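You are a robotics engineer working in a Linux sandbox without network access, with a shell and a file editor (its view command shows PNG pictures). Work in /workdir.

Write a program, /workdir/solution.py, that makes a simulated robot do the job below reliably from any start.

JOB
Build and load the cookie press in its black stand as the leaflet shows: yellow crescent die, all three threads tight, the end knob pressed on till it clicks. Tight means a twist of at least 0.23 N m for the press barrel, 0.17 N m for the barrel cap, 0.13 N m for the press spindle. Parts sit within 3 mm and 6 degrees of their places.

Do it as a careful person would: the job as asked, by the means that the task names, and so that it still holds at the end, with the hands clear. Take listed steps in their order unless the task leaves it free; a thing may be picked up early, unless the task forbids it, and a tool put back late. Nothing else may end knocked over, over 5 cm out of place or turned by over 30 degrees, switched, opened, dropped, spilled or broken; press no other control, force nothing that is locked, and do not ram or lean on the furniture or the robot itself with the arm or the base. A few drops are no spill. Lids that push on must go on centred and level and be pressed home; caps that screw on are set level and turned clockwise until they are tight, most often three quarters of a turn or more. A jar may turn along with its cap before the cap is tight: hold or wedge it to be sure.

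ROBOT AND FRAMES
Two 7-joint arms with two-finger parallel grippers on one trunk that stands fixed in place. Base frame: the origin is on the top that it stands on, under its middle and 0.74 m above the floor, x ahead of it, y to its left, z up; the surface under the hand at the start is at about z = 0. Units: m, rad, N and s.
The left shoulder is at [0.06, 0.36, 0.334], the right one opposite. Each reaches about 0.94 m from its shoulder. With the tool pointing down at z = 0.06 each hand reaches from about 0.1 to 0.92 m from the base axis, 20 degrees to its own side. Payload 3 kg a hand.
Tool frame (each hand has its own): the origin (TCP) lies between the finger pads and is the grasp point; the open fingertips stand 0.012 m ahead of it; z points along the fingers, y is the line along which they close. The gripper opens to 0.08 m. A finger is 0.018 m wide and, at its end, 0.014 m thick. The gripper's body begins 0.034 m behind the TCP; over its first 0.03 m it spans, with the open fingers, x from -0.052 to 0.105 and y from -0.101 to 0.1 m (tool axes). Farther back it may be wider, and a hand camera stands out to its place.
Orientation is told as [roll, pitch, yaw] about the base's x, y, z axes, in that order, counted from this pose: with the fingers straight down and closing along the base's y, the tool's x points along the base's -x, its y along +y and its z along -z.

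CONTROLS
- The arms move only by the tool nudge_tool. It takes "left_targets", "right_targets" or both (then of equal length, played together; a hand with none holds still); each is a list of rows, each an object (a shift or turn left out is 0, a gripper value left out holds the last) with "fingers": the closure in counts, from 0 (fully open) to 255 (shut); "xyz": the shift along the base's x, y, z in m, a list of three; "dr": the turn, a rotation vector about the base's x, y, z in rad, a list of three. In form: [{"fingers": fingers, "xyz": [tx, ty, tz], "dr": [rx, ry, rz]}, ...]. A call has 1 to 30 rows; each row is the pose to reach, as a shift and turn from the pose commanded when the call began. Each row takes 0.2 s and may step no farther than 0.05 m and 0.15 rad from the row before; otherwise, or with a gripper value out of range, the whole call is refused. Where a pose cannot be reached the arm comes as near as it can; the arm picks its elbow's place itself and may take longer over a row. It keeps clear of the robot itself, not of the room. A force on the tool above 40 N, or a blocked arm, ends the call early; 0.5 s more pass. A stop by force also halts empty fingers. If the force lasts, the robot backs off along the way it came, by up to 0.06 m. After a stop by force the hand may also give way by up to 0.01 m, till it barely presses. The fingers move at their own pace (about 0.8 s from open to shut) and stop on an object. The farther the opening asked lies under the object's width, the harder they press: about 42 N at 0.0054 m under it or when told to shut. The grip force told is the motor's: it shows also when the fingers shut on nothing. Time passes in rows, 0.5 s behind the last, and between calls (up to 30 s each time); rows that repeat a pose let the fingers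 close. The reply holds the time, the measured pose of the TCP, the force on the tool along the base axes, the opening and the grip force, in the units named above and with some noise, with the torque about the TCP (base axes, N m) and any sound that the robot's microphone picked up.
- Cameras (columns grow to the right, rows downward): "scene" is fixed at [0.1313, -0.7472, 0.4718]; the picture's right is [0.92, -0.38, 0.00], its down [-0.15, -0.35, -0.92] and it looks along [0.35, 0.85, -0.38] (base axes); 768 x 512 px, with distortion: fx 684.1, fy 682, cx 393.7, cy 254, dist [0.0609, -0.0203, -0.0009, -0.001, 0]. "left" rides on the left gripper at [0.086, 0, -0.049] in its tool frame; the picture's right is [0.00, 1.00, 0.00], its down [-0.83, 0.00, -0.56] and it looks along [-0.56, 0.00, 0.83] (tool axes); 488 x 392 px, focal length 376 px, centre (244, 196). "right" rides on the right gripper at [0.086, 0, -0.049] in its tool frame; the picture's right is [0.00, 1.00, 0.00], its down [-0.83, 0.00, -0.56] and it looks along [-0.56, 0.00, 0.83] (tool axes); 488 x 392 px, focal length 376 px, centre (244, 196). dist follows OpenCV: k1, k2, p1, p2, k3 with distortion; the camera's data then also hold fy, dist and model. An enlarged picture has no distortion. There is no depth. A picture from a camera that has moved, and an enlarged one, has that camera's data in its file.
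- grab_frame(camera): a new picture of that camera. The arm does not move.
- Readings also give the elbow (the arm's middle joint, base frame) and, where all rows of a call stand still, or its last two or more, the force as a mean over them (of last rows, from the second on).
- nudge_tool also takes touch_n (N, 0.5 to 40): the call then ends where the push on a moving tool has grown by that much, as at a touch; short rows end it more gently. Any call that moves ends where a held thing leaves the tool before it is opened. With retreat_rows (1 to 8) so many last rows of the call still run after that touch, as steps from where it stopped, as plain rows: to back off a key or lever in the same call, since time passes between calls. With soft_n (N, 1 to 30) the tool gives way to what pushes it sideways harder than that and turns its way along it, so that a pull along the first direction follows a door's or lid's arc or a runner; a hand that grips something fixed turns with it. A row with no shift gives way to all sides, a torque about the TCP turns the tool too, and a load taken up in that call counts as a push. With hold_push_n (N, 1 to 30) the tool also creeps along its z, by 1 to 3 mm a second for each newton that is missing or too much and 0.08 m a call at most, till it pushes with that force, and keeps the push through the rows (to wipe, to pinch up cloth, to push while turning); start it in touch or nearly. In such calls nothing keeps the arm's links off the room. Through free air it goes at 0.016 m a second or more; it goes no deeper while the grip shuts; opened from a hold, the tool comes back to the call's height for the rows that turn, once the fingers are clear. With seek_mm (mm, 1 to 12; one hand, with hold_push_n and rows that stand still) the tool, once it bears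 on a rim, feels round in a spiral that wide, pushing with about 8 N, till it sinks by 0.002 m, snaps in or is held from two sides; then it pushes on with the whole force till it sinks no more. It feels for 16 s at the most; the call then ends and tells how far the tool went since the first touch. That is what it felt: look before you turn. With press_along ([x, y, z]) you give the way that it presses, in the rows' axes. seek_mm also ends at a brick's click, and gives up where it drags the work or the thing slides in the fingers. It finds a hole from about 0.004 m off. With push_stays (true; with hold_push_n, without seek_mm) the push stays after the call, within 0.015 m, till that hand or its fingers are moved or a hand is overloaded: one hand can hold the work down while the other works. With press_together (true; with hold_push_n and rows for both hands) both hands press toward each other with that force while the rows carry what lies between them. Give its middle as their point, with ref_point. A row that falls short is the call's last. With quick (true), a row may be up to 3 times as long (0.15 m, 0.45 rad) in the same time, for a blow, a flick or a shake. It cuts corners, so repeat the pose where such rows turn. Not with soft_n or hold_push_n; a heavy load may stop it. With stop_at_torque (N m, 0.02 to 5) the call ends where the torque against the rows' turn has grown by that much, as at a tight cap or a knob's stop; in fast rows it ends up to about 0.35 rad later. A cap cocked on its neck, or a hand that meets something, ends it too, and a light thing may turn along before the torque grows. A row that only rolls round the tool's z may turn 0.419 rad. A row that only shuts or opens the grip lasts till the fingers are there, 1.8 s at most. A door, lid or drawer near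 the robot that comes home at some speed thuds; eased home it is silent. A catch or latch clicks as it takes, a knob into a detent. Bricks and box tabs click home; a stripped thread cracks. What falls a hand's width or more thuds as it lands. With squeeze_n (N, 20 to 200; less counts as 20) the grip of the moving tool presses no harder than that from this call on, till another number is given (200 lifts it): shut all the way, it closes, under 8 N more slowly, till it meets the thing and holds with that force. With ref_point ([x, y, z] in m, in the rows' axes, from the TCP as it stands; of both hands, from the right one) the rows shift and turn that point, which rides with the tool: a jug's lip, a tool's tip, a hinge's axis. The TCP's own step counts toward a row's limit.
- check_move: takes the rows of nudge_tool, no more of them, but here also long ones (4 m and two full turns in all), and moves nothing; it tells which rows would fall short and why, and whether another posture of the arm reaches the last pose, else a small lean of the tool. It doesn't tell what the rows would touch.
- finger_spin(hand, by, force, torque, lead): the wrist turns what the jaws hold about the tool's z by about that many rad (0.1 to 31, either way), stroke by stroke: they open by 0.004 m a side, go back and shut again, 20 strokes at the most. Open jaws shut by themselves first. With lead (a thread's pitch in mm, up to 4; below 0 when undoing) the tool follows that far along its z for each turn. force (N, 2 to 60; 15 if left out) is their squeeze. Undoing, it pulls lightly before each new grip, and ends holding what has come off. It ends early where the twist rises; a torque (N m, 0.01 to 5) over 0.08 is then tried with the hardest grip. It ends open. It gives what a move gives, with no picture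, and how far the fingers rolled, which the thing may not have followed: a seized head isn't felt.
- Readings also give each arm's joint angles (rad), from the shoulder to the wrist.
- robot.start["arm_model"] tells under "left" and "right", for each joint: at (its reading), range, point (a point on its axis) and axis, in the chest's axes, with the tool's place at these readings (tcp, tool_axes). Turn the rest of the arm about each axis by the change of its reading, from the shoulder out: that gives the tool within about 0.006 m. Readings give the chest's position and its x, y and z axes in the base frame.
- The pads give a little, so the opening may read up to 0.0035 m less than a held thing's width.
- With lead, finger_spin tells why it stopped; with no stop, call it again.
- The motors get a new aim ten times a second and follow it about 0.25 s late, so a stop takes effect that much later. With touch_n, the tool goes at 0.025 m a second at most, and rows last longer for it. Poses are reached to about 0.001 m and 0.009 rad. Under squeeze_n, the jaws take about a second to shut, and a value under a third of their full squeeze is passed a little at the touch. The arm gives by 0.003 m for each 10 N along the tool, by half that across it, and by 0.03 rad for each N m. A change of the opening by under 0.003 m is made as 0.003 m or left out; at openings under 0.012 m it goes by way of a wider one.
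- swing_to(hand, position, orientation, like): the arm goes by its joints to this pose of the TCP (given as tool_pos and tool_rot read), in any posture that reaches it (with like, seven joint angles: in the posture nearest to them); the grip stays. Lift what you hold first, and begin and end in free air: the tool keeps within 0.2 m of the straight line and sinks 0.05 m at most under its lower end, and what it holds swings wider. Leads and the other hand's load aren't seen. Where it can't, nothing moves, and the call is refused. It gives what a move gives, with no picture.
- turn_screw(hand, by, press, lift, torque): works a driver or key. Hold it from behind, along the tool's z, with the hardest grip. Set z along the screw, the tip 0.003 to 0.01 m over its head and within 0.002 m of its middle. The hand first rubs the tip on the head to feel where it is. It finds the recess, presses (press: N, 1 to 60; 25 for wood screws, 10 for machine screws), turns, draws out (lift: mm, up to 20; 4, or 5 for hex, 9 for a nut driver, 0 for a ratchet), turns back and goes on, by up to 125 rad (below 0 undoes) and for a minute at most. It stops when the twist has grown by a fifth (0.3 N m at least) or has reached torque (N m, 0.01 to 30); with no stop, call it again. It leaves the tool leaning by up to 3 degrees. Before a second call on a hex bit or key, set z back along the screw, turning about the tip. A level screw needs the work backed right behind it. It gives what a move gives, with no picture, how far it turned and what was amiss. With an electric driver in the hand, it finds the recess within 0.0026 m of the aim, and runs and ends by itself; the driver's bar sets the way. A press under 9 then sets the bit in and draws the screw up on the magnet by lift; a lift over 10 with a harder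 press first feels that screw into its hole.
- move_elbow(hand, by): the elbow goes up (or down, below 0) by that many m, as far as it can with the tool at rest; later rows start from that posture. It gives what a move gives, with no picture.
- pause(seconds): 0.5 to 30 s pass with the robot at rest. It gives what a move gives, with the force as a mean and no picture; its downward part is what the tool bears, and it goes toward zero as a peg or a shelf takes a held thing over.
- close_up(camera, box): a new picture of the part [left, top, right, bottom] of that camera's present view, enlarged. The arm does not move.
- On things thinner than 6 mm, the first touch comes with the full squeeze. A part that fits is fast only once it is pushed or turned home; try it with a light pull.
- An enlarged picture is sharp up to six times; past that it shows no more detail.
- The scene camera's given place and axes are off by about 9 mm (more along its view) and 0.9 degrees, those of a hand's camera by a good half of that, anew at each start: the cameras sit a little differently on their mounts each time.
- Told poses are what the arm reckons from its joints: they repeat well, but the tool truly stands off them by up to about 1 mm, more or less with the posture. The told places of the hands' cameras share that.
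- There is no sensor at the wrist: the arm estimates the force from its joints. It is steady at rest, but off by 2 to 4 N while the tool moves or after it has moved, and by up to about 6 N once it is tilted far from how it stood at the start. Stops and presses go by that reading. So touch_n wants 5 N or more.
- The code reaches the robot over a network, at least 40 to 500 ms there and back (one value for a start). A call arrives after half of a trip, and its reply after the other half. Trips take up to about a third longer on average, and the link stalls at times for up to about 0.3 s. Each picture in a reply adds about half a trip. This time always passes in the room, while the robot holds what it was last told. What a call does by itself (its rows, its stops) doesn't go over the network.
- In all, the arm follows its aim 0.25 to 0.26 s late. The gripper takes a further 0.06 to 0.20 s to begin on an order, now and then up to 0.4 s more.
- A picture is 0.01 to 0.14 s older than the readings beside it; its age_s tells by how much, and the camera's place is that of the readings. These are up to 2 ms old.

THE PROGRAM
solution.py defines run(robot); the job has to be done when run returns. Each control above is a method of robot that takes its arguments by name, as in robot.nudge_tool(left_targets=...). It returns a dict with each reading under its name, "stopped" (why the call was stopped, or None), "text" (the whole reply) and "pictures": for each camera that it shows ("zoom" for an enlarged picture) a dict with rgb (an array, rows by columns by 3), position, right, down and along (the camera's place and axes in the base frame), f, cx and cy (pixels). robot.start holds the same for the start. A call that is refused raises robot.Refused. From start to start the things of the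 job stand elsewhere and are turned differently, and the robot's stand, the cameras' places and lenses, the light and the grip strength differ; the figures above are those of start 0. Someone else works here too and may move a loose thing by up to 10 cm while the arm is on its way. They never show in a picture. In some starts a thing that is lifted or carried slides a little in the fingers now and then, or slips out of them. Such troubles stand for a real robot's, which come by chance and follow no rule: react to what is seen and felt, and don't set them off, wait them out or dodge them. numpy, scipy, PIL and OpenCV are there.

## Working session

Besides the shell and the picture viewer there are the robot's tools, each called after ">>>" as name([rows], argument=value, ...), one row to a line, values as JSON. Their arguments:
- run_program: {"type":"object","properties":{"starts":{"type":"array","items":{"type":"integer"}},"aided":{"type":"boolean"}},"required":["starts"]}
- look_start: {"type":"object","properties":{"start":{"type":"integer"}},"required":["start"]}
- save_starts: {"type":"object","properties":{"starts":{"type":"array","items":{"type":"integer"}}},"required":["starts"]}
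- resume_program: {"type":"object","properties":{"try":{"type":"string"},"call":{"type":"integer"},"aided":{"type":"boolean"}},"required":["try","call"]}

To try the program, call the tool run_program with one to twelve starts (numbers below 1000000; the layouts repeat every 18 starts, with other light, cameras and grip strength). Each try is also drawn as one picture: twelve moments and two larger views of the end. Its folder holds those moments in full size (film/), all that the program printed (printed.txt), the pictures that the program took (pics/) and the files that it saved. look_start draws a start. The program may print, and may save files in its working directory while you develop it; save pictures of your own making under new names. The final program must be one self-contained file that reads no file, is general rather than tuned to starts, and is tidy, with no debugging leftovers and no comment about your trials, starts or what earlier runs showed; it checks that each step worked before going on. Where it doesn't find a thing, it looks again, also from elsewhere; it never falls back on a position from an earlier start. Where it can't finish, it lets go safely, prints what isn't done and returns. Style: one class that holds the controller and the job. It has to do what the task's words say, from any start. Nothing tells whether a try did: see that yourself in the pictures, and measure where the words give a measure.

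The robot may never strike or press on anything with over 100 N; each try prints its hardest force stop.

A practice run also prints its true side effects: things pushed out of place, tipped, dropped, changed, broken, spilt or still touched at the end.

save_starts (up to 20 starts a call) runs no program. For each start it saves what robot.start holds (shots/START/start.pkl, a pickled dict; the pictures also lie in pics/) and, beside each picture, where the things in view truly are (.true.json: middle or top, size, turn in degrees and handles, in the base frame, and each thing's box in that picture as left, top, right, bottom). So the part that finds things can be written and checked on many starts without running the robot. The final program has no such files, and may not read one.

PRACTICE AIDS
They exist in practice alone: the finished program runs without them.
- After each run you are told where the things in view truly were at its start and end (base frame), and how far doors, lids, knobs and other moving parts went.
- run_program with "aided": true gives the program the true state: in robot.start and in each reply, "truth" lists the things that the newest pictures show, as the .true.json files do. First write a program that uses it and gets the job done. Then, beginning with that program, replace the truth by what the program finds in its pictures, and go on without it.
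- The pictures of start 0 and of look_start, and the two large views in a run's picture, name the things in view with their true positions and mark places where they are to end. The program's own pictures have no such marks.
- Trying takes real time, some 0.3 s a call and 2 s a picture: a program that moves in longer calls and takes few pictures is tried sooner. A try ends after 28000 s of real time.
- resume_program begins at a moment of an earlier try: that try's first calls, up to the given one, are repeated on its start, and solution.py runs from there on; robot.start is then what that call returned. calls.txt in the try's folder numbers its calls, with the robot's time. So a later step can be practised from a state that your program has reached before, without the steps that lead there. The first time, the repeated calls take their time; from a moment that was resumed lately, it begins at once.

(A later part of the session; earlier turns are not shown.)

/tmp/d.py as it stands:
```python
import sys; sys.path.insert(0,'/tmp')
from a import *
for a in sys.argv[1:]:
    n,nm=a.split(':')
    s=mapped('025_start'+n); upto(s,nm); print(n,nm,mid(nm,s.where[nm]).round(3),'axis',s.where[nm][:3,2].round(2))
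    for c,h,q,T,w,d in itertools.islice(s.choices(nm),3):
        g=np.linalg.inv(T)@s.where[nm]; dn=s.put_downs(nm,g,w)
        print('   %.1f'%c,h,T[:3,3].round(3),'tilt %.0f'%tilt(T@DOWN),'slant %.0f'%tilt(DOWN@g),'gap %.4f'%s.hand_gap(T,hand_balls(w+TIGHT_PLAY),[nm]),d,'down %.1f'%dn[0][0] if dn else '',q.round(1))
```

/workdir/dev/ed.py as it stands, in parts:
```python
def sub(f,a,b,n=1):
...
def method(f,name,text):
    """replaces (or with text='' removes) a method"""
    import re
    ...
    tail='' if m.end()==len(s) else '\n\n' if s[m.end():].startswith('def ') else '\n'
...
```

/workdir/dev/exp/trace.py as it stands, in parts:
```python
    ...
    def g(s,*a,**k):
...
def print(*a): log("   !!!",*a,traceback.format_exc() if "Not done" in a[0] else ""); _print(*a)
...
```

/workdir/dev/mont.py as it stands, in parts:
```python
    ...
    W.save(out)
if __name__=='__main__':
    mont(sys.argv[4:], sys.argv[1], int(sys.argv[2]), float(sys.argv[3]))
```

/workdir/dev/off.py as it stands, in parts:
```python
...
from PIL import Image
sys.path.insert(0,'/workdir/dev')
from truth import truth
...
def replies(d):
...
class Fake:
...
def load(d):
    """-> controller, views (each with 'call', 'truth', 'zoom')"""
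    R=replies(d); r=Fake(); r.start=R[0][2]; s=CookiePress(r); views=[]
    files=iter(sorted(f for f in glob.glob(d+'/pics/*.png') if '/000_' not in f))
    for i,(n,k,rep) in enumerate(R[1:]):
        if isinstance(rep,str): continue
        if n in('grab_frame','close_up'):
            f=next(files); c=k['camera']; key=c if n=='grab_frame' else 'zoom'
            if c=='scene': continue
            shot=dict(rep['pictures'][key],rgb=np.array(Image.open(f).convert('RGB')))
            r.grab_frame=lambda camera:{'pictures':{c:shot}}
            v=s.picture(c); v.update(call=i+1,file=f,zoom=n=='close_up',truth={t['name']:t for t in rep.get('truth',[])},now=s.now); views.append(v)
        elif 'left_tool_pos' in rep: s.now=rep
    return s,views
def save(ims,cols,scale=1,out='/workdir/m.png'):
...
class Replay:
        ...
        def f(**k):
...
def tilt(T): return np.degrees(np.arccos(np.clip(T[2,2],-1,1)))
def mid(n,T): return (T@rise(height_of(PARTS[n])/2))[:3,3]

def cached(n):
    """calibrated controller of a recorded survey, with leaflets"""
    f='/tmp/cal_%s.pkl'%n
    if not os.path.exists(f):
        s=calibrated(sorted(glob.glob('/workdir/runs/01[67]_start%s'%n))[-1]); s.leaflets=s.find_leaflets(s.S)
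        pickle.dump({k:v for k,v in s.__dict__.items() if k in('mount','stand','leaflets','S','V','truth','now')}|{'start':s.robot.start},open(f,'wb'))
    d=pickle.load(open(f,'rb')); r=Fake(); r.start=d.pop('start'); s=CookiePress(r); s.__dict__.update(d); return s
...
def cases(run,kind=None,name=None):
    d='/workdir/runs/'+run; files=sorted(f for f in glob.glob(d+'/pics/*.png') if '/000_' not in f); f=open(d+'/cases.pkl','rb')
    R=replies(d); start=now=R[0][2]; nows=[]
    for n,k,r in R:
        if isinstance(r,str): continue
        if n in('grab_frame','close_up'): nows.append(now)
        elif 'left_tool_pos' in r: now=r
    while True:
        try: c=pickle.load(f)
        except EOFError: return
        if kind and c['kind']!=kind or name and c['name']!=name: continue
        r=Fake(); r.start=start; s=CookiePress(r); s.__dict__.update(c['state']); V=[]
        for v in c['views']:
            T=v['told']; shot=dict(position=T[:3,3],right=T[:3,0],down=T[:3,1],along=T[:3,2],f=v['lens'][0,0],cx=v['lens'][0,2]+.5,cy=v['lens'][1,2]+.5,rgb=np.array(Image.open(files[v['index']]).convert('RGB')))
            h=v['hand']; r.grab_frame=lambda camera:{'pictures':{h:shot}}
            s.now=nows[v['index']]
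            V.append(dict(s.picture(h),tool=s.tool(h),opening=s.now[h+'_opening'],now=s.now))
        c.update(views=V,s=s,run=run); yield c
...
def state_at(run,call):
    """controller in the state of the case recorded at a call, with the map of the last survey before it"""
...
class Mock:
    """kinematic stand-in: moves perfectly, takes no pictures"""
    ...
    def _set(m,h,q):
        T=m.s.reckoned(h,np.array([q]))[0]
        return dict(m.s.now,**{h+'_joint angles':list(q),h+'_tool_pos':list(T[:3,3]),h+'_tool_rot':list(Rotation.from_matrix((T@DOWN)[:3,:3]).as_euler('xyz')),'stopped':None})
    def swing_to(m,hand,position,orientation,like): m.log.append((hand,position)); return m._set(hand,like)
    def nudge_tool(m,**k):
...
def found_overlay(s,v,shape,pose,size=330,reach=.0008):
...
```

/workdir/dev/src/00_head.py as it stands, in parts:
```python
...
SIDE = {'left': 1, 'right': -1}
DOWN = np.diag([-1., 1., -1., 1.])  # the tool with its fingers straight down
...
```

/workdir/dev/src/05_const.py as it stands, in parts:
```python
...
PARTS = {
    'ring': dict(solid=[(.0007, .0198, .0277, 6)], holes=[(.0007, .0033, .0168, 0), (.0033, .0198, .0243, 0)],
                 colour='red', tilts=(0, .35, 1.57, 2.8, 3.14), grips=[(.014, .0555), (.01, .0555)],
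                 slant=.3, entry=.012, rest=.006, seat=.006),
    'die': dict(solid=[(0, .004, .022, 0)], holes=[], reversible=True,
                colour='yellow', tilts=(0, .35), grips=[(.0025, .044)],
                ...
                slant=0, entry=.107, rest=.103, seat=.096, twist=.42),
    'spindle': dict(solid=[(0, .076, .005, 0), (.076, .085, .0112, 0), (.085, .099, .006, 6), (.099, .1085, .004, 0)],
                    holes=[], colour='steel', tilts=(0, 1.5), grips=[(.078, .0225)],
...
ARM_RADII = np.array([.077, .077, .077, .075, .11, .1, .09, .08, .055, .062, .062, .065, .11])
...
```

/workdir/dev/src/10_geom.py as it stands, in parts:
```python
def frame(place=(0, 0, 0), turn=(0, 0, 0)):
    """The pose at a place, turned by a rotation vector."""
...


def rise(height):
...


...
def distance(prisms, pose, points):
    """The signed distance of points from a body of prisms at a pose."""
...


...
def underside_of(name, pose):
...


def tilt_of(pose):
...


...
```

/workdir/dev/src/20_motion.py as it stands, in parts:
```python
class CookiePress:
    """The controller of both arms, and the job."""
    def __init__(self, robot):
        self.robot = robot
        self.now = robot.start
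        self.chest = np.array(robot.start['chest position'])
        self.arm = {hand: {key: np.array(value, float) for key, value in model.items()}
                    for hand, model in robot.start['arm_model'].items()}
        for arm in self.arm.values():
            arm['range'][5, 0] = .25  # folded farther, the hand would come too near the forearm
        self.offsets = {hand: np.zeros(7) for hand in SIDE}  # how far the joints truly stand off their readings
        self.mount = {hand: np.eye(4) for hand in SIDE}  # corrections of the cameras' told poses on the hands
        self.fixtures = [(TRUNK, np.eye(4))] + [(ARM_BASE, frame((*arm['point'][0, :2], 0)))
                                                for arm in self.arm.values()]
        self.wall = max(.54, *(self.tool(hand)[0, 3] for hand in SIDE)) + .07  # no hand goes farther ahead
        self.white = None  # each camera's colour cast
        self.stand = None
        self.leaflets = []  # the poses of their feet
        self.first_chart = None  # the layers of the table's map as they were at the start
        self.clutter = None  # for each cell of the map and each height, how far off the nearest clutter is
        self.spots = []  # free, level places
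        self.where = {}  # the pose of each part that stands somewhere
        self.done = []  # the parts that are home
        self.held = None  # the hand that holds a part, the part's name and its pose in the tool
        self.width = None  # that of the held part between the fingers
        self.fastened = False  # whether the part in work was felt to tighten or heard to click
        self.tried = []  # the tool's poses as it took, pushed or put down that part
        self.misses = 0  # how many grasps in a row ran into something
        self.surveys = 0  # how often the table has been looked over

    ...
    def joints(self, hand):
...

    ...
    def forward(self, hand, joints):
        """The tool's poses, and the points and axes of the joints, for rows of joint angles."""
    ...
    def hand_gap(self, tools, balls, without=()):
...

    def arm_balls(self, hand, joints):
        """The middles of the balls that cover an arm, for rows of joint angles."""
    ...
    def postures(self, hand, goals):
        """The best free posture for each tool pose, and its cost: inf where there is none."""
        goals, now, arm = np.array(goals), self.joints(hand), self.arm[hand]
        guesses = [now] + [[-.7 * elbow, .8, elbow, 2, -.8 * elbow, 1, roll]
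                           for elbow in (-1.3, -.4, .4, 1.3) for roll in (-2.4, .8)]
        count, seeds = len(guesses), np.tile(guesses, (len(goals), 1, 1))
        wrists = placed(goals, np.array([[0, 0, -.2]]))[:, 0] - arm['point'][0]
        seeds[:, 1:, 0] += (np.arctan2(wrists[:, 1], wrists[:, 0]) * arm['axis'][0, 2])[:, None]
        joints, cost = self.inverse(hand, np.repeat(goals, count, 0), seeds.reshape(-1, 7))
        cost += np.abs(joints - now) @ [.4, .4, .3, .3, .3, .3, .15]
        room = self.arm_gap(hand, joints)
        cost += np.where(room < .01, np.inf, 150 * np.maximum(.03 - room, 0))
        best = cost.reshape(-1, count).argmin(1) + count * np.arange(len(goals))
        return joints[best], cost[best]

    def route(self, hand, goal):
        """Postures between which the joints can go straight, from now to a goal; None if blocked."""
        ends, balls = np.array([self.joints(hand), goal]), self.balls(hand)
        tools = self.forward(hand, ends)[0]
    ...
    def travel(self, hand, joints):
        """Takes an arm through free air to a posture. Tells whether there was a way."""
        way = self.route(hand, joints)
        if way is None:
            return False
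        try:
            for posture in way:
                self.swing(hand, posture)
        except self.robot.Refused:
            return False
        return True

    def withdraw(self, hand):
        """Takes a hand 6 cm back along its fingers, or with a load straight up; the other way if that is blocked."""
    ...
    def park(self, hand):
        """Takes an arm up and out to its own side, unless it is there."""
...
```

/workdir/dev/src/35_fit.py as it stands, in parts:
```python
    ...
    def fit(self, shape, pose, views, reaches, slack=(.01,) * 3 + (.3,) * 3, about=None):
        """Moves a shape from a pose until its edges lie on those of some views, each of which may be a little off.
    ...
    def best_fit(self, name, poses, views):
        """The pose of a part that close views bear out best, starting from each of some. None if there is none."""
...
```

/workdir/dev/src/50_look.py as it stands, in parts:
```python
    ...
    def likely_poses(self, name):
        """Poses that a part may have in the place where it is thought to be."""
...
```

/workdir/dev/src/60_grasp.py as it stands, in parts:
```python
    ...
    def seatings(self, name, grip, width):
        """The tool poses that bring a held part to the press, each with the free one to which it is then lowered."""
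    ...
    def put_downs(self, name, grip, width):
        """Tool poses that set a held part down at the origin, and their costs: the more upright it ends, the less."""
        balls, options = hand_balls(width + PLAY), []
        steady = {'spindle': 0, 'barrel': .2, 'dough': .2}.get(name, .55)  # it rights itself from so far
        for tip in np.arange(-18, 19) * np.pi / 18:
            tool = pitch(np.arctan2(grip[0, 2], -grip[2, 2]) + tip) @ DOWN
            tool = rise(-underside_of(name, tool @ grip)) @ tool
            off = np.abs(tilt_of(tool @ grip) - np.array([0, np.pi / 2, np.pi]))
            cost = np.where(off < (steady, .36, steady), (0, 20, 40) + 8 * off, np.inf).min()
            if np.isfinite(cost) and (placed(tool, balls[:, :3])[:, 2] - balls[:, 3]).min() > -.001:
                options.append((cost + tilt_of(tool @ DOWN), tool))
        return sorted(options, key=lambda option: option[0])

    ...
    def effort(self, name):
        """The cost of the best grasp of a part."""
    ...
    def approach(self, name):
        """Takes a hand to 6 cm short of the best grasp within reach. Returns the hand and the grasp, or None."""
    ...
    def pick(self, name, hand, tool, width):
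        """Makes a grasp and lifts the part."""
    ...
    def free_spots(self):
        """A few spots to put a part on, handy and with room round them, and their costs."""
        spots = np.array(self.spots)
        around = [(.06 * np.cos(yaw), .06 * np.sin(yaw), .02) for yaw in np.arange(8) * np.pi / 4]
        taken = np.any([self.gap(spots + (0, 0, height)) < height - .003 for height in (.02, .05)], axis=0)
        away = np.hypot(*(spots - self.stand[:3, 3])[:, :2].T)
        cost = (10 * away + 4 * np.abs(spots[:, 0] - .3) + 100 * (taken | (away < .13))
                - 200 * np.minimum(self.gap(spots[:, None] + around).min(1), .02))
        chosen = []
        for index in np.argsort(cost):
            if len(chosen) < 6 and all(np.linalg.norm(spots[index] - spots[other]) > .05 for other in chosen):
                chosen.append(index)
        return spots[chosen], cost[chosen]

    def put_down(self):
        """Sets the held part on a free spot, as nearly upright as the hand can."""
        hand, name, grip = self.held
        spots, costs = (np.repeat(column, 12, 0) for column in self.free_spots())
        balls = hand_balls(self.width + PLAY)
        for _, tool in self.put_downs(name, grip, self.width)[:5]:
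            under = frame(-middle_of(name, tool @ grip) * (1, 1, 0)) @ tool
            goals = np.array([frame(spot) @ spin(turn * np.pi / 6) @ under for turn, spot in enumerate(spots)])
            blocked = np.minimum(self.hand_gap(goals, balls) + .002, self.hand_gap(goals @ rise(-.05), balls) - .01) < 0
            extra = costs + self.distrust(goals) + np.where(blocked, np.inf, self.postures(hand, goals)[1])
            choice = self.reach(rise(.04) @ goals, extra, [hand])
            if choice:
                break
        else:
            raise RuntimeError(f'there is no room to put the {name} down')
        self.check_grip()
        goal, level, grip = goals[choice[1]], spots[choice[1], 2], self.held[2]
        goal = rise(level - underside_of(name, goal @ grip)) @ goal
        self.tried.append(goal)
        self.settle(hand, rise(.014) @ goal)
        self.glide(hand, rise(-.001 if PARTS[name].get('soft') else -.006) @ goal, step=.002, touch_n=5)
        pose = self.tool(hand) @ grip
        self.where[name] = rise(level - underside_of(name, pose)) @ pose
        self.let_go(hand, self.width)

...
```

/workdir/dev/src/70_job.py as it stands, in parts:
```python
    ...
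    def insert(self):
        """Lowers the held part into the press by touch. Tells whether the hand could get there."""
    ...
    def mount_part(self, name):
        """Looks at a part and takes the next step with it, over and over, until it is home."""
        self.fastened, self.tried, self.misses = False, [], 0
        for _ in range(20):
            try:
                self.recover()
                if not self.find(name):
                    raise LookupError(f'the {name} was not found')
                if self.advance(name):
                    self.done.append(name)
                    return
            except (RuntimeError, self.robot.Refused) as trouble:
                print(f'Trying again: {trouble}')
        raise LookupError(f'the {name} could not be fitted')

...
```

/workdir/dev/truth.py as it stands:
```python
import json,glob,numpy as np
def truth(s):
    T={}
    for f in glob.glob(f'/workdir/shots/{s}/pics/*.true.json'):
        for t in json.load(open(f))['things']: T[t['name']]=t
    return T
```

```bash
cd /workdir; cat > dev/refus.py <<'E'
"""refused swings: how near the path comes to the other arm, trunk and bases"""
import sys; sys.path.insert(0,'/workdir/dev')
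from off import *
def facts(s,h,q):
    o,=set(SIDE)-{h}; path=np.linspace(s.joints(h),q,21)
    ours=s.arm_balls(h,path)[:,4:]; theirs=s.arm_balls(o,s.joints(o)[None]); r=ARM_RADII[4:]
    d=np.linalg.norm(ours[:,:,None]-theirs,axis=-1)-r[:,None]-ARM_RADII; i=np.unravel_index(d.argmin(),d.shape)
    tr=np.min([distance(p,T,ours) for p,T in s.fixtures[:3]],0)-r
    T=s.forward(h,path)[0][:,:3,3]
    stray=np.linalg.norm(T-np.linspace(T[0],T[-1],21),axis=1).max(); sink=min(T[0,2],T[-1,2])-T[:,2].min()
    lo,hi=np.array(s.robot.start['arm_model'][h]['range']).T
    return d.min(),i,tr.min(),stray,sink,T,np.minimum(path-lo,hi-path).min()
for run in sys.argv[1:]:
    R=replies('/workdir/runs/'+run); r=Fake(); r.start=R[0][2]; s=CookiePress(r); last=-9
    for i,(n,k,rep) in enumerate(R):
        if isinstance(rep,str):
            if n=='swing_to' and i>last+1:
                d,w,tr,st,si,T,lim=facts(s,k['hand'],np.array(k['like']))
                print(run[:3],run[9:],i,k['hand'][0],T[0].round(2),T[-1].round(3),'arm %.3f'%d,tuple(map(int,w)),'trunk %.3f stray %.2f sink %.3f lim %.2f'%(tr,st,si,lim),np.round(k['like'],1),rep[:12])
            last=i
        elif 'left_tool_pos' in rep: s.now=rep
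E
python3 dev/refus.py 034_start50 034_start37 034_start45 034_start47 030_start29 028_start31 027_start6 034_start46 028_start19 027_start9 | cut -c1-200
```

```text
034 50 224 l [ 0.28 -0.01  0.15] [0.281 0.13  0.136] arm 0.185 (0, 8, 2) trunk 0.056 stray 0.01 sink 0.003 lim 0.17 [-1.2  1.   1.7  2.9 -1.3  1.  -1.8] it found no 
034 50 257 l [ 0.28 -0.01  0.15] [0.28  0.13  0.137] arm 0.187 (0, 8, 2) trunk 0.060 stray 0.01 sink 0.000 lim 0.17 [-1.2  1.1  1.7  2.9 -1.3  1.1 -2.8] it found no 
034 50 290 l [ 0.28 -0.01  0.15] [0.28  0.13  0.136] arm 0.188 (0, 8, 2) trunk 0.056 stray 0.01 sink 0.000 lim 0.17 [-1.2  1.   1.7  2.9 -1.3  1.   1.1] it found no 
034 50 321 l [ 0.28 -0.01  0.15] [0.28  0.13  0.136] arm 0.185 (0, 8, 2) trunk 0.059 stray 0.01 sink 0.000 lim 0.17 [-1.2  1.   1.7  2.9 -1.3  1.1 -2.5] it found no 
034 50 354 l [ 0.28 -0.01  0.15] [0.28  0.13  0.136] arm 0.186 (0, 8, 2) trunk 0.057 stray 0.01 sink 0.002 lim 0.17 [-1.2  1.   1.7  2.9 -1.3  1.  -2. ] it found no 
034 50 385 l [ 0.28 -0.01  0.15] [0.28  0.13  0.137] arm 0.186 (0, 8, 2) trunk 0.056 stray 0.01 sink 0.000 lim 0.17 [-1.2  0.9  1.7  2.9 -1.3  1.  -1. ] it found no 
034 50 418 l [ 0.27 -0.01  0.15] [0.281 0.129 0.136] arm 0.185 (0, 8, 2) trunk 0.053 stray 0.01 sink 0.000 lim 0.16 [-1.2  0.9  1.7  2.9 -1.2  0.9  0.6] it found no 
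034 50 449 l [ 0.28 -0.01  0.15] [0.281 0.13  0.137] arm 0.187 (0, 8, 2) trunk 0.055 stray 0.01 sink 0.000 lim 0.17 [-1.2  0.9  1.7  2.9 -1.2  1.  -0.5] it found no 
034 50 480 l [ 0.28 -0.01  0.15] [0.28  0.13  0.136] arm 0.188 (0, 8, 2) trunk 0.059 stray 0.01 sink 0.000 lim 0.17 [-1.2  1.   1.7  2.9 -1.3  1.1  0.1] it found no 
034 50 511 l [ 0.28 -0.01  0.15] [0.28  0.13  0.136] arm 0.186 (0, 8, 2) trunk 0.062 stray 0.01 sink 0.000 lim 0.18 [-1.2  1.1  1.7  2.9 -1.3  1.1 -2.8] it found no 
034 37 200 l [ 0.18 -0.05  0.18] [ 0.155 -0.188  0.114] arm 0.065 (10, 8, 2) trunk 0.031 stray 0.04 sink 0.000 lim 0.38 [0.2 1.2 1.  1.8 0.3 1.3 1. ] it found no 
034 37 202 l [ 0.18 -0.05  0.27] [ 0.155 -0.06   0.114] arm 0.067 (0, 8, 2) trunk 0.042 stray 0.03 sink 0.000 lim 0.36 [-0.1  1.1  1.   2.2  0.2  1.2  0.9] it found no 
034 45 44 l [0.31 0.1  0.17] [0.28  0.077 0.176] arm 0.264 (20, 8, 2) trunk 0.040 stray 0.03 sink 0.000 lim 0.13 [ 1.9 -0.8 -1.3  2.9 -1.4  0.6 -2.4] it found no 
034 45 306 l [0.19 0.01 0.09] [0.17  0.017 0.116] arm 0.184 (20, 8, 2) trunk 0.049 stray 0.01 sink 0.000 lim 0.57 [ 0.5  0.5  0.6  2.2  0.2  1.4 -2.7] it found no 
034 47 158 l [0.36 0.36 0.09] [0.37  0.412 0.133] arm 0.550 (0, 8, 2) trunk 0.052 stray 0.01 sink 0.000 lim 0.18 [-2.1  0.7  1.8  2.9 -1.1  0.9 -0.3] it found no 
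034 47 553 l [0.25 0.05 0.35] [ 0.253 -0.306  0.16 ] arm 0.030 (18, 8, 2) trunk 0.017 stray 0.07 sink 0.000 lim 0.53 [ 1.1  0.7  0.3  1.5 -0.3  1.  -0.6] it found no 
034 47 559 l [ 0.3  -0.3   0.14] [ 0.253 -0.364  0.16 ] arm 0.029 (20, 8, 1) trunk 0.011 stray 0.00 sink 0.000 lim 0.91 [ 1.   0.8  0.5  1.4 -0.5  0.9 -2.6] it found no 
030 29 273 l [0.34 0.41 0.35] [0.345 0.409 0.091] arm 0.577 (0, 8, 2) trunk 0.047 stray 0.04 sink 0.000 lim 0.10 [-2.2  0.9  1.5  2.9 -1.4  0.8 -0.3] it found no 
030 29 716 l [0.26 0.06 0.35] [ 0.253 -0.306  0.161] arm 0.032 (19, 8, 2) trunk 0.018 stray 0.07 sink 0.000 lim 0.52 [ 1.1  0.7  0.3  1.5 -0.3  1.  -0.6] it found no 
030 29 722 l [ 0.3  -0.3   0.14] [ 0.253 -0.364  0.161] arm 0.029 (20, 8, 1) trunk 0.012 stray 0.00 sink 0.000 lim 0.91 [ 1.   0.8  0.5  1.4 -0.5  0.9 -2.6] it found no 
028 31 193 l [0.28 0.49 0.18] [0.276 0.491 0.089] arm 0.638 (0, 8, 2) trunk 0.042 stray 0.01 sink 0.000 lim 0.14 [ 0.8 -0.7 -1.5  2.9 -1.1  1.  -2.7] it found no 
028 31 208 l [ 0.33 -0.    0.38] [0.196 0.156 0.075] arm 0.230 (0, 8, 2) trunk 0.022 stray 0.13 sink 0.002 lim 0.13 [-0.8  0.6  1.5  2.9 -1.1  0.9  0.3] it found no 
028 31 210 l [0.3  0.17 0.12] [0.184 0.153 0.075] arm 0.277 (20, 7, 2) trunk 0.022 stray 0.04 sink 0.011 lim 0.16 [-0.8  0.9  1.5  2.9 -1.1  1.1  0.8] it found no 
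028 31 212 l [0.3  0.17 0.16] [0.208 0.153 0.075] arm 0.260 (20, 7, 2) trunk 0.023 stray 0.05 sink 0.003 lim 0.11 [-0.8  0.6  1.6  2.9 -1.3  1.  -0.1] it found no 
028 31 238 l [0.32 0.35 0.19] [0.317 0.354 0.097] arm 0.530 (0, 8, 2) trunk 0.046 stray 0.00 sink 0.000 lim 0.14 [-2.   1.1  1.5  2.9 -1.2  1.1  0.2] it found no 
027 6 483 r [ 0.3  -0.36  0.13] [ 0.222 -0.265  0.057] arm 0.343 (20, 7, 0) trunk 0.013 stray 0.02 sink 0.000 lim 0.13 [-0.7  0.4  1.3  2.9 -0.9  1.   0.4] it found no 
027 6 485 r [ 0.27 -0.27  0.05] [ 0.292 -0.122  0.124] arm 0.309 (20, 8, 0) trunk 0.048 stray 0.03 sink 0.002 lim 0.20 [-1.1  0.8  1.6  2.8 -1.2  0.9  0.8] it found no 
027 6 497 r [ 0.29 -0.12  0.08] [ 0.348 -0.373  0.152] arm 0.322 (0, 8, 0) trunk 0.065 stray 0.06 sink 0.027 lim 0.23 [-0.6 -0.2  0.9  2.8 -0.5  1.1  1. ] it found no 
034 46 204 l [0.3  0.21 0.18] [0.23  0.03  0.396] arm 0.160 (16, 8, 2) trunk 0.062 stray 0.12 sink 0.027 lim 0.47 [-0.9  1.   2.3  2.4 -0.7  1.5 -2.7] it found no 
028 19 640 r [ 0.31 -0.16  0.25] [ 0.337 -0.018  0.25 ] arm 0.274 (20, 8, 0) trunk 0.065 stray 0.03 sink 0.000 lim 0.26 [-0.3  1.1  1.2  1.7  0.   2.  -2.1] it found no 
028 19 677 r [ 0.36 -0.18  0.08] [ 0.33 -0.3   0.38] arm 0.348 (0, 6, 0) trunk 0.091 stray 0.06 sink 0.000 lim 0.33 [-0.2 -1.   0.3  2.7  0.3  1.4 -1. ] it found no 
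027 9 261 r [0.18 0.05 0.09] [0.167 0.025 0.116] arm 0.057 (16, 6, 0) trunk 0.020 stray 0.01 sink 0.001 lim 0.80 [ 0.7  0.7  0.6  1.9 -0.1  1.7 -2.8] it found no 
```

```bash
cd /workdir; cat > /tmp/t.py <<'E'
import sys; sys.path.insert(0,'/workdir/dev')
from off import *
D=[]
for d in sorted(glob.glob('/workdir/runs/02[7-9]*')+glob.glob('/workdir/runs/03[014]*')):
    R=replies(d); r=Fake(); r.start=R[0][2]; s=CookiePress(r)
    for n,k,rep in R:
        if n=='swing_to' and k['like'][3]>2.6:
            h=k['hand']; q=np.array(k['like']); B=s.arm_balls(h,q[None])[0]
            own=(np.linalg.norm(B[9:,None]-B[:4],axis=-1)-ARM_RADII[9:,None]-ARM_RADII[:4])
            dev=np.abs(np.array(rep[h+'_joint angles'])-q).max() if not isinstance(rep,str) else -1
            D.append((isinstance(rep,str),*q,*own.min(1),B[4,2],k['position'][2],dev))
        if not isinstance(rep,str) and 'left_tool_pos' in rep: s.now=rep
D=np.array(D); np.save('/tmp/D.npy',D); print(s.robot.start['arm_model']['left']['range'])
for j,name in ((4,'q4'),(8,'wrist'),(9,'bulge'),(10,'flange'),(11,'hand'),(12,'elbowz')):
    e=np.quantile(D[:,j],[0,.02,.05,.1,.2,.4,.6,.8,.9,.95,.98,1]); print(name,' '.join('%.3f:%d/%d'%(a,D[(D[:,j]>=a)&(D[:,j]<=b),0].sum(),((D[:,j]>=a)&(D[:,j]<=b)).sum()) for a,b in zip(e,e[1:])))
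E
python3 /tmp/t.py
```

```text
[[-2.86234, 2.86234], [-1.72788, 1.72788], [-2.86234, 2.86234], [0.10472, 3.03687], [-2.86234, 2.86234], [-0.57596, 3.12414], [-3.64774, 2.07694]]
q4 2.600:0/17 2.603:0/25 2.606:0/42 2.614:0/83 2.633:0/167 2.694:2/167 2.710:11/168 2.811:54/83 2.871:32/42 2.892:10/25 2.942:2/17
wrist 0.020:13/17 0.053:22/25 0.059:41/42 0.061:22/83 0.100:9/167 0.134:0/166 0.160:2/167 0.176:0/83 0.189:0/42 0.196:0/25 0.198:0/17
bulge 0.002:2/17 0.047:0/25 0.078:9/42 0.091:35/83 0.121:61/167 0.158:0/166 0.171:2/167 0.188:0/83 0.198:0/42 0.202:0/25 0.206:0/17
flange 0.051:12/17 0.112:25/25 0.114:40/42 0.115:21/83 0.164:9/167 0.196:0/166 0.224:2/167 0.255:0/83 0.268:0/42 0.277:0/25 0.279:0/17
hand 0.029:1/17 0.082:2/25 0.085:1/43 0.085:11/84 0.096:93/167 0.117:1/166 0.156:0/167 0.189:0/83 0.210:0/42 0.226:0/25 0.244:0/17
elbowz 0.374:9/17 0.491:17/25 0.515:25/42 0.531:30/83 0.551:11/169 0.576:9/168 0.647:8/167 0.656:0/83 0.658:0/42 0.659:0/25 0.660:0/17
```

```bash
cd /workdir; python3 - <<'E'
import numpy as np
np.set_printoptions(precision=2,suppress=True,linewidth=160)
D=np.load('/tmp/D.npy'); D=D[D[:,8]<.11]; D=D[np.argsort(D[:,8])]
seen=set()
for d in D:
    k=(d[0],*np.round(d[1:4]*2),round(d[8],2))
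    if k in seen: continue
    seen.add(k); print('REF' if d[0] else '   ',d[1:8],(d[8:12]*1000).round(),'%.2f'%d[-1])
E
```

```text
REF [-1.99  0.7   1.64  3.   -1.68  0.87  0.21] [20. 84. 60. 88.] -1.00
REF [-2.17  0.77  1.61  2.95 -1.6   1.   -2.73] [33. 98. 77. 94.] -1.00
REF [-2.17  0.87  1.52  2.94 -1.43  0.83 -0.31] [ 36. 101.  82.  96.] -1.00
REF [-0.76  0.6   1.57  2.93 -1.3   0.97 -0.05] [ 40. 103.  93.  90.] -1.00
REF [-0.75  0.57  1.54  2.91 -1.08  0.93  0.28] [ 46. 106. 106.  89.] -1.00
    [ 0.38 -0.21 -0.98  2.96 -0.52  0.67  0.02] [ 47.  76. 129.  98.] 0.04
    [ 0.44 -0.81  1.08  2.94  1.06  0.9   1.63] [ 47.   8. 114.  84.] 0.02
REF [-0.87  0.85  1.43  2.91 -1.08  0.93  1.16] [ 48. 109. 106.  92.] -1.00
REF [ 1.87 -0.77 -1.3   2.91 -1.4   0.59 -2.39] [ 49. 112.  97. 109.] -1.00
REF [-2.01  1.05  1.51  2.9  -1.17  1.12  0.16] [ 49. 111. 105.  85.] -1.00
REF [-0.75  0.41  1.31  2.91 -0.93  1.04  0.38] [ 50.   2. 111.  82.] -1.00
REF [ 0.78 -0.69 -1.54  2.89 -1.07  1.02 -2.75] [ 51. 110. 112.  86.] -1.00
    [ 0.72 -0.74 -0.96  2.94 -0.93  0.92 -0.99] [ 53. 100. 124.  82.] 0.04
    [ 0.84 -0.13 -0.76  2.98 -0.41  0.62 -0.05] [ 53.  72. 138. 106.] 0.07
    [-2.18  1.13  1.91  2.9  -0.85  1.31  0.09] [ 54. 102. 116.  46.] 0.00
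REF [-1.22  0.77  1.76  2.88 -1.15  0.85  1.58] [ 56. 115. 116. 100.] -1.00
REF [-0.81  0.87  1.46  2.88 -1.15  1.09  0.77] [ 56. 118. 111.  90.] -1.00
REF [-2.36  0.95  1.71  2.88 -1.26  1.01 -2.92] [ 57. 119. 112.  96.] -1.00
    [-0.05 -0.68  1.1   2.9   1.11  0.79  1.65] [ 58.  14. 123. 103.] 0.03
    [-1.04  0.71  1.91  2.88 -1.    0.83  1.  ] [ 60.  20. 128. 100.] 0.01
    [ 0.48 -0.86 -1.09  2.89 -0.82  1.3  -2.86] [ 63. 108. 125.  48.] 0.03
    [ 0.41 -0.44  0.54  2.99  1.7   1.12 -2.49] [ 64.   4. 112. 102.] 0.02
REF [-2.13  0.7   1.79  2.86 -1.12  0.93 -0.32] [ 64. 123. 125. 101.] -1.00
    [ 0.91 -0.73  0.46  3.    0.38  1.3  -0.04] [ 67.  74. 132.  29.] 0.01
    [-0.09 -0.63  1.12  2.87  1.08  0.75  1.66] [ 68.  25. 134. 113.] 0.03
    [ 1.28 -0.47 -0.63  2.95 -0.73  0.66 -1.31] [ 70. 106. 150. 115.] 0.00
REF [-1.11  0.82  1.64  2.83 -1.24  0.88  0.83] [ 72.  16. 125. 115.] -1.00
    [ 1.94 -0.84 -0.97  2.88 -0.84  0.85 -3.02] [ 72. 117. 146. 103.] 0.03
    [ 0.12 -0.45 -0.58  2.95 -0.3   0.8  -2.77] [ 72.  84. 155. 101.] 0.01
    [ 1.25 -0.51 -0.52  2.96 -0.39  0.84  0.05] [ 73.  89. 154.  96.] 0.03
    [-0.7   0.39  1.2   2.84 -0.97  1.02  0.46] [ 75.  24. 133. 105.] 0.04
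    [ 1.28 -0.44 -0.62  2.93 -0.71  0.65 -1.33] [ 76. 111. 156. 122.] 0.03
    [-0.99  0.56  1.46  2.81 -1.18  0.73 -0.04] [ 79.  23. 131. 128.] 0.03
    [ 1.24 -0.48 -0.51  2.94 -0.37  0.83  0.03] [ 79.  94. 161. 103.] 0.01
    [-1.72  0.68  1.6   2.8  -1.65  0.71  0.73] [ 80. 145. 109. 135.] 0.01
    [-0.93  0.87  1.34  2.81 -1.51  0.84 -2.42] [ 80. 145. 115. 134.] 0.04
    [-0.84  0.92  1.9   2.81 -1.28  1.04  1.53] [ 82. 144. 137. 113.] 0.01
    [ 0.01 -0.42 -0.63  2.9  -0.59  0.62 -1.67] [ 86. 115. 168. 133.] 0.01
    [ 1.47  0.84 -1.48  2.78  1.09  0.9   0.29] [ 87.  34. 144. 124.] 0.02
    [ 2.09 -0.7  -1.36  2.78 -1.02  0.68 -3.09] [ 89. 144. 152. 136.] 0.03
    [-0.99  0.19  1.58  2.77 -0.51  0.94  0.05] [ 89. 127. 163. 105.] 0.01
    [-0.34 -0.09  0.07  2.99 -2.18  0.39  1.59] [ 89. 140.  51. 126.] 0.01
    [-1.02  0.35  1.36  2.78 -0.79  1.02  0.4 ] [ 90.  48. 154. 108.] 0.04
    [-0.95  0.8   1.65  2.77 -1.16  0.89  1.18] [ 92. 152. 147. 129.] 0.03
    [-1.55  0.73  1.4   2.77 -1.82  0.74  0.85] [ 92. 155. 108. 151.] 0.03
    [-0.66 -0.42  1.01  2.81 -0.17  0.88 -2.03] [ 92. 123. 170. 111.] 0.01
    [-0.31 -0.05  0.79  2.84 -0.7   1.16  0.08] [ 93.  47. 152. 100.] 0.02
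    [ 1.98 -0.85 -1.1   2.79 -0.89  0.88 -3.09] [ 94. 142. 163. 120.] 0.02
    [-1.06  0.85  1.82  2.77 -1.05  0.99  1.12] [ 94. 150. 155. 118.] 0.02
    [ 0.52  0.75 -1.73  2.76  1.32  0.9  -1.76] [ 94.  36. 144. 135.] 0.03
    [ 1.22 -0.61 -0.46  2.9  -0.35  0.99  0.02] [ 94. 108. 172.  94.] 0.04
    [ 0.39  0.02  0.53  2.89  1.82  0.96 -2.88] [ 94.  32. 132. 140.] 0.02
    [ 0.1  -0.3  -0.69  2.85 -0.75  0.54  1.65] [ 95.  74. 174. 149.] 0.07
    [-1.27  0.92  1.4   2.76 -0.13  1.01  1.07] [ 95. 117. 172.  98.] 0.02
    [-1.23  0.98  1.79  2.76 -1.13  1.1  -1.38] [ 96. 154. 153. 115.] 0.00
    [ 1.21 -0.68  0.12  2.97  0.18  1.28  0.15] [ 96.  92. 160.  53.] 0.01
    [ 0.71 -0.42  0.12  2.97  0.08  0.59 -2.58] [ 97.  99. 181. 143.] 0.01
    [ 0.63  0.81 -1.9   2.76  1.2   0.99 -1.69] [ 98.  45. 155. 126.] 0.02
    [-0.98  0.97  1.72  2.75 -1.31  0.95 -2.41] [ 99. 162. 150. 137.] 0.01
    [-1.23  1.26  2.09  2.78 -0.98  1.45  0.55] [ 99. 151. 152.  70.] 0.01
    [ 1.29 -0.59 -0.21  2.94 -0.09  1.22  0.14] [ 99.  95. 166.  65.] 0.01
    [ 0.15 -0.35  0.69  2.84  0.66  0.63  1.3 ] [ 99.  83. 180. 144.] 0.01
    [ 1.2  -0.58 -0.43  2.89 -0.32  0.97  0.01] [101. 112. 178. 101.] 0.04
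    [ 1.21  0.39 -1.14  2.76  0.76  1.03  0.07] [101.  57. 164. 118.] 0.04
    [ 1.97 -0.49 -1.2   2.75 -0.98  0.71 -1.55] [101.  59. 168. 144.] 0.05
    [-1.51  0.89  2.21  2.79 -0.8   1.24 -0.26] [102.  74. 165.  83.] 0.03
    [-0.25  0.47  1.32  2.74 -1.08  0.7  -0.04] [103. 163. 156. 149.] 0.03
    [-0.77 -0.22  1.19  2.75 -0.21  1.1   0.31] [103. 132. 175.  93.] 0.05
    [ 0.85 -0.39  0.53  2.86  0.41  0.73  0.5 ] [103. 105. 186. 135.] 0.01
    [-0.78  0.74  1.72  2.73 -1.05  0.88  1.31] [104. 161. 165. 137.] 0.03
    [ 0.3  -0.34 -0.75  2.81 -0.42  0.82 -3.21] [105. 127. 186. 128.] 0.01
    [-0.51  0.16  1.44  2.72 -0.58  1.03 -0.38] [106. 149. 175. 112.] 0.01
    [-0.84  0.73  1.82  2.73 -0.97  0.91  1.25] [107. 160. 171. 133.] 0.01
    [-1.46  0.42  1.43  2.72 -0.79  0.99 -0.3 ] [107. 159. 173. 125.] 0.02
    [-0.76  0.82  1.7   2.72 -1.1   0.95  1.07] [107. 166. 165. 136.] 0.03
    [-0.7   0.82  1.61  2.72 -1.18  0.92 -2.04] [107. 168. 162. 142.] 0.00
    [ 0.34 -0.73  0.5   2.85  0.39  0.99  0.49] [108. 110. 185. 106.] 0.02
    [-0.63  0.75  1.44  2.72 -1.32  1.06 -0.17] [108.  49. 155. 144.] 0.03
    [-0.73 -0.09  1.01  2.76 -0.44  1.15 -0.08] [109.  80. 175. 100.] 0.01
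```

```bash
cd /workdir; cp -r dev/src dev/old/src_034; python3 - <<'E'
import sys; sys.path.insert(0,'dev')
from ed import *
sub('20_motion.py',"""        self.misses = 0  # how many""","""        self.refused = []  # the hands and postures that the robot would not swing to while at that part
        self.misses = 0  # how many""")
sub('20_motion.py',"""        cost += np.where(room < .01, np.inf, 150 * np.maximum(.03 - room, 0))
""","""        cost += np.where(room < .01, np.inf, 150 * np.maximum(.03 - room, 0))
        balls = self.arm_balls(hand, joints)
        folded = np.linalg.norm(balls[:, 9:10] - balls[:, :4], axis=2).min(1)  # from the wrist to its own shoulder
        cost += 200 * np.maximum(.215 - folded, 0)
        for _, posture in filter(lambda refusal: refusal[0] == hand, self.refused):
            cost += 4 * (np.abs(joints - posture)[:, :4].max(1) < .3)
""")
sub('20_motion.py',"""        except self.robot.Refused:
            return False
        return True
""","""        except self.robot.Refused:
            self.refused.append((hand, joints))
            return False
        return True
""")
method('20_motion.py','reach','''
    def reach(self, goals, extra=0, hands=tuple(SIDE), again=True):
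        """Takes a hand to the cheapest tool pose that it can get to. Returns the hand and the pose's index, or None."""
        choices, refusals = [], len(self.refused)
        for hand in hands:
            free = np.flatnonzero(self.hand_gap(np.array(goals), self.balls(hand)) > .006)
            if len(free):
                joints, cost = self.postures(hand, np.array(goals)[free])
                choices += zip(cost + np.broadcast_to(extra, len(goals))[free], itertools.repeat(hand), free, joints)
        for cost, hand, index, joints in sorted(choices, key=lambda choice: choice[0])[:8]:
            if np.isfinite(cost):
                self.park(*set(SIDE) - {hand})
                if self.travel(hand, joints):
                    return hand, index
        return self.reach(goals, extra, hands, again=False) if again and len(self.refused) > refusals else None
''')
sub('70_job.py',"self.fastened, self.tried, self.misses = False, [], 0","self.fastened, self.tried, self.refused, self.misses = False, [], [], 0")
sub('60_grasp.py',"""                options.append((cost + tilt_of(tool @ DOWN), tool))
""","""                lean = tilt_of(tool @ DOWN)  # a hand that lies nearly level leaves the wrist little room
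                options.append((cost + lean + 40 * max(lean - 1.1, 0), tool))
""")
sub('60_grasp.py',"""            choice = self.reach(rise(.04) @ goals, extra, [hand])
            if choice:
                break
""","""            if abs((tool @ grip)[2, 2]) < .5:  # the next grasp will lean over its top, which has to point a handy way
                extra += 30 * np.abs((goals @ grip @ rise(.2))[:, 0, 3] - .32)
            choice = self.reach(rise(.04) @ goals, extra, [hand])
            if choice:
                break
""")
E
cat > dev/upright.py <<'E'
"""kinematic dry run: how many picks bring a part to the press, from each recorded first study"""
import sys; sys.path.insert(0,'/workdir/dev')
from off import *
from multiprocessing import Pool
def work(a):
    run,n=a
    c=next(c for c in cases(run,'study',n) if np.linalg.norm(mid(n,c['s'].where[n])-c['truth']['centre'])<.006 and len(c['s'].done)==list(PARTS).index(n))
    s,c=state_at(run,c['call']); m=Mock(s); out=[]; t=time.time()
    s.check_grip=lambda:None; s.last_look=lambda *a:None; s.holding=lambda:True; s.screw=lambda *a:None
    op=s.open_to; w=[0]; s.open_to=lambda h,o,**k: op(h,w[0] if k else o)
    try:
        for k in range(7):
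            e=s.effort(n); g=s.approach(n)
            if not g: out.append('none'); break
            w[0]=g[2]; s.pick(n,*g[:3]); grip=s.held[2]; out.append('[e%.0f %s t%.0f slant %.0f'%(e,g[0][0],tilt(g[1]@DOWN),tilt(DOWN@grip)))
            if g[3]:
                overs=[o for o,_ in s.seatings(n,grip,s.width)]
                if s.reach(overs,hands=[g[0]]): out.append('IN]'); break
            s.put_down(); p=s.where[n]; out.append('-> %s t%.0f tool %.0f]'%(mid(n,p)[:2].round(2),tilt(p),tilt(s.tried[-1]@DOWN)))
            a=np.radians(tilt(p)); want=0 if a<.7 else 1.62 if a<2.4 else np.pi; ax=np.cross((0,0,1),p[:3,2]); ax/=np.linalg.norm(ax)+1e-9
            q=frame(mid(n,p))@frame(turn=ax*(want-a))@frame(-mid(n,p))@p; s.where[n]=rise(underside_of(n,p)-underside_of(n,q))@q
    except RuntimeError as e: out.append(str(e))
    print(run,' '.join(out),'%.0fs'%(time.time()-t),flush=True)
if __name__=='__main__':
    with Pool(2) as p: p.map(work,[(r,sys.argv[1]) for r in sys.argv[2:]],1)
E
timeout 570 python3 dev/upright.py barrel 034_start{37,42,45,46,47,49,50}
```

```text
034_start37 none 9s
034_start42 [e39 r t20 slant 80 -> [ 0.2  -0.01] t90 tool 10] [e17 r t33 slant 60 -> [ 0.32 -0.2 ] t0 tool 60] [e1 l t0 slant 0 IN] 41s
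034_start45 [e36 r t20 slant 110 -> [0.15 0.12] t90 tool 20] [e26 r t27 slant 70 -> [0.16 0.02] t10 tool 60] [e2 r t0 slant 0 IN] 39s
034_start46 [e22 r t26 slant 70 -> [ 0.16 -0.11] t10 tool 60] [e2 l t0 slant 0 IN] 24s
034_start49 [e32 r t15 slant 90 -> [0.16 0.08] t10 tool 80] [e2 r t0 slant 0 IN] 21s
034_start47 [e41 r t15 slant 90 -> [0.29 0.29] t90 tool 0] [e27 r t20 slant 80 -> [ 0.1  -0.16] t10 tool 70] [e17 l t20 slant 20 -> [ 0.15 -0.03] t0 tool 20] [e3 l t0 slant 0 IN] 45s
034_start50 [e45 l t18 slant 110 -> [ 0.28 -0.01] t90 tool 20] [e17 r t33 slant 60 -> [ 0.28 -0.01] t0 tool 60] [e2 l t0 slant 0 IN] 35s
```

```bash
cd /workdir; python3 - <<'E'
import sys; sys.path.insert(0,'dev')
from ed import *
sub('60_grasp.py',"100 * (taken | (away < .13))","100 * (taken | (away < .13) | (spots[:, 0] < .14))")
E
cat > /tmp/t.py <<'E'
import sys; sys.path.insert(0,'/workdir/dev')
from off import *
ims=[]
for run in ('034_start42','034_start45','034_start49'):
    c=next(cases(run,'study','spindle')); s=c['s']; V=c['views']; p=s.best_fit('spindle',s.likely_poses('spindle')[:3],V); sh=PARTS['spindle']; out=[]
    for r in (.0040,.0043,.0046,.005,.0053,.0056,.006):
        t=dict(sh,solid=[(0,.076,r,0)]+sh['solid'][1:]); out.append('%.1f:%.2f'%(r*1e3,s.fit(t,p,V,(.002,.0012,.0008))[1].mean()))
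    print(run,*out); ims+=[found_overlay(s,V[0],sh,p,520)[:,130:390]]
    c=next(cases(run,'grip','spindle')); s=c['s']; v=c['views'][0]; ims.append(found_overlay(s,v,sh,v['tool']@s.held[2],520)[:,130:390])
save(ims,6,.85)
E
python3 /tmp/t.py
```

```text
034_start42 4.0:0.48 4.3:0.49 4.6:0.50 5.0:0.55 5.3:0.49 5.6:0.48 6.0:0.46
034_start45 4.0:0.48 4.3:0.49 4.6:0.51 5.0:0.57 5.3:0.51 5.6:0.50 6.0:0.48
034_start49 4.0:0.45 4.3:0.44 4.6:0.45 5.0:0.51 5.3:0.48 5.6:0.44 6.0:0.43
```

View /workdir/m.png

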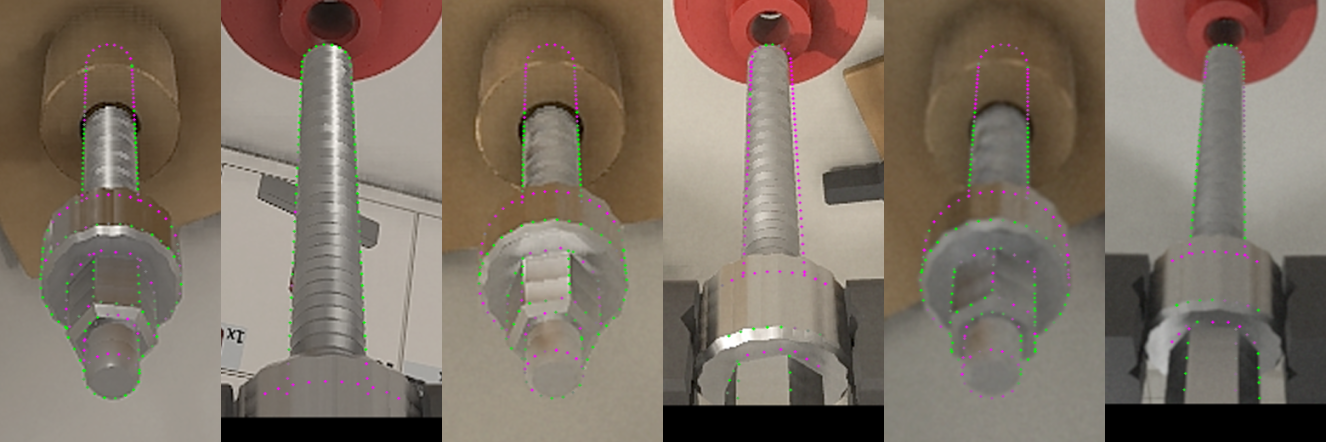

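```bash
cd /workdir; cat > /tmp/t.py <<'E'
import sys; sys.path.insert(0,'/workdir/dev')
from off import *
C=[]
for run in ('034_start42','034_start45','034_start49','034_start43','034_start46','034_start47'):
    for c in cases(run,'study','spindle'):
        s=c['s']; V=c['views']; p=s.best_fit('spindle',s.likely_poses('spindle')[:3],V)
        if p is not None: C.append((s,V,p,c['truth']))
def shape(z): return dict(PARTS['spindle'],solid=[(0,z[0],.005,0),(z[0],z[1],z[4],0),(z[1],z[2],z[5],6),(z[2],z[3],z[6],0)])
def score(z):
    F=[s.fit(shape(z),p,V,(.002,.0012,.0008)) for s,V,p,t in C]
    return np.mean([f[1].mean() for f in F]),np.mean([f[0][2,3]-(c[3]['centre'][2]-.055) for f,c in zip(F,C)])
z=np.array([.076,.085,.099,.1085,.0112,.006,.004]); print(len(C),score(z))
for it in range(2):
  for j,ds in ((0,np.arange(-6,2)*.001 if it==0 else np.arange(-2,3)*.0005),(2,np.arange(-2,5)*.0007),(3,np.arange(-2,4)*.0007),(1,np.arange(-2,3)*.0006),(4,np.arange(-2,3)*.0002),(5,np.arange(-2,3)*.0002),(6,np.arange(-2,3)*.0002)):
    S=[score(z+d*np.eye(7)[j])[0] for d in ds]; z[j]+=ds[np.argmax(S)]; print(j,np.round(S,3),z[j],flush=True)
  print(z,score(z))
E
timeout 570 python3 /tmp/t.py
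```

```text
13 (np.float64(0.5801651329155887), np.float64(-0.0004355475217686484))
0 [0.598 0.604 0.622 0.65  0.618 0.59  0.58  0.58 ] 0.073
2 [0.607 0.628 0.65  0.639 0.622 0.623 0.612] 0.099
3 [0.643 0.653 0.65  0.633 0.626 0.629] 0.10779999999999999
1 [0.605 0.638 0.653 0.64  0.613] 0.085
4 [0.553 0.612 0.653 0.647 0.593] 0.0112
5 [0.605 0.639 0.653 0.63  0.587] 0.006
6 [0.625 0.645 0.653 0.642 0.625] 0.004
[0.073  0.085  0.099  0.1078 0.0112 0.006  0.004 ] (np.float64(0.6534989463517409), np.float64(-0.0002753844656307958))
0 [0.631 0.648 0.653 0.638 0.616] 0.073
2 [0.614 0.636 0.653 0.638 0.625 0.625 0.614] 0.099
3 [0.638 0.643 0.653 0.65  0.633 0.626] 0.10779999999999999
1 [0.605 0.638 0.653 0.64  0.613] 0.085
4 [0.553 0.612 0.653 0.647 0.593] 0.0112
5 [0.605 0.639 0.653 0.63  0.587] 0.006
6 [0.625 0.645 0.653 0.642 0.625] 0.004
[0.073  0.085  0.099  0.1078 0.0112 0.006  0.004 ] (np.float64(0.6534989463517409), np.float64(-0.0002753844656307958))
```

```bash
cd /workdir; python3 - <<'E'
import sys; sys.path.insert(0,'dev')
from ed import *
sub('05_const.py',"(0, .076, .005, 0), (.076, .085, .0112, 0), (.085, .099, .006, 6), (.099, .1085, .004, 0)","(0, .073, .005, 0), (.073, .085, .0112, 0), (.085, .099, .006, 6), (.099, .108, .004, 0)")
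E
cat > dev/tune.py <<'E'
import sys; sys.path.insert(0,'/workdir/dev')
from off import *
from multiprocessing import Pool
def work(n):
    C=[]
    for run in ('034_start42','034_start49','034_start43','034_start46'):
        for c in list(cases(run,'study',n))[-2:]:
            s=c['s']; V=c['views']; p=s.best_fit(n,s.likely_poses(n)[:2],V)
            if p is not None: C.append((s,V,p))
    sh=PARTS[n]
    def score(t): return np.mean([s.fit(t,p,V,(.002,.0012,.0008))[1].mean() for s,V,p in C])
    base=score(sh); out=[]
    for cols in ((0,1),(2,)):
        for v in sorted({p[j] for p in sh['solid']+sh['holes'] for j in cols if not isinstance(p[j],tuple)}):
            ds=np.array([-4,-3,-2,-1.2,-.6,.6,1.2,2,3,4])*1e-3 if cols[0]==0 else np.array([-2,-1.3,-.7,-.3,.3,.7,1.3])*1e-3; S=[]
            for d in ds:
                f=lambda P:[tuple(x+d if j in cols and x==v else x for j,x in enumerate(p)) for p in P]
                t=dict(sh,solid=f(sh['solid']),holes=f(sh['holes']))
                S.append(score(t) if all(p[1]>p[0]+.0005 for p in t['solid']+t['holes']) else 0)
            if max(S)>base+.008: out.append('%s %.4f%+.4f: %.3f'%('zr'[cols[0]//2],v,ds[np.argmax(S)],max(S)))
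    print(n,len(C),'%.3f'%base,out,flush=True)
if __name__=='__main__':
    with Pool(2) as p: p.map(work,sys.argv[1:],1)
E
timeout 570 python3 dev/tune.py barrel knob handle ring cap piston dough
```

```text
knob 8 0.602 ['z 0.0000+0.0012: 0.634', 'z 0.0130-0.0006: 0.621', 'z 0.0160-0.0040: 0.680']
barrel 8 0.448 ['r 0.0215+0.0013: 0.510', 'r 0.0230-0.0020: 0.468', 'r 0.0262+0.0003: 0.473']
handle 8 0.578 []
ring 8 0.656 ['r 0.0243+0.0003: 0.708', 'r 0.0277+0.0003: 0.670']
cap 8 0.780 ['z 0.0120-0.0020: 0.794', 'r 0.0063+0.0003: 0.788']
piston 8 0.801 []
dough 8 0.663 ['z 0.0010+0.0006: 0.671', 'z 0.0510-0.0006: 0.671']
```

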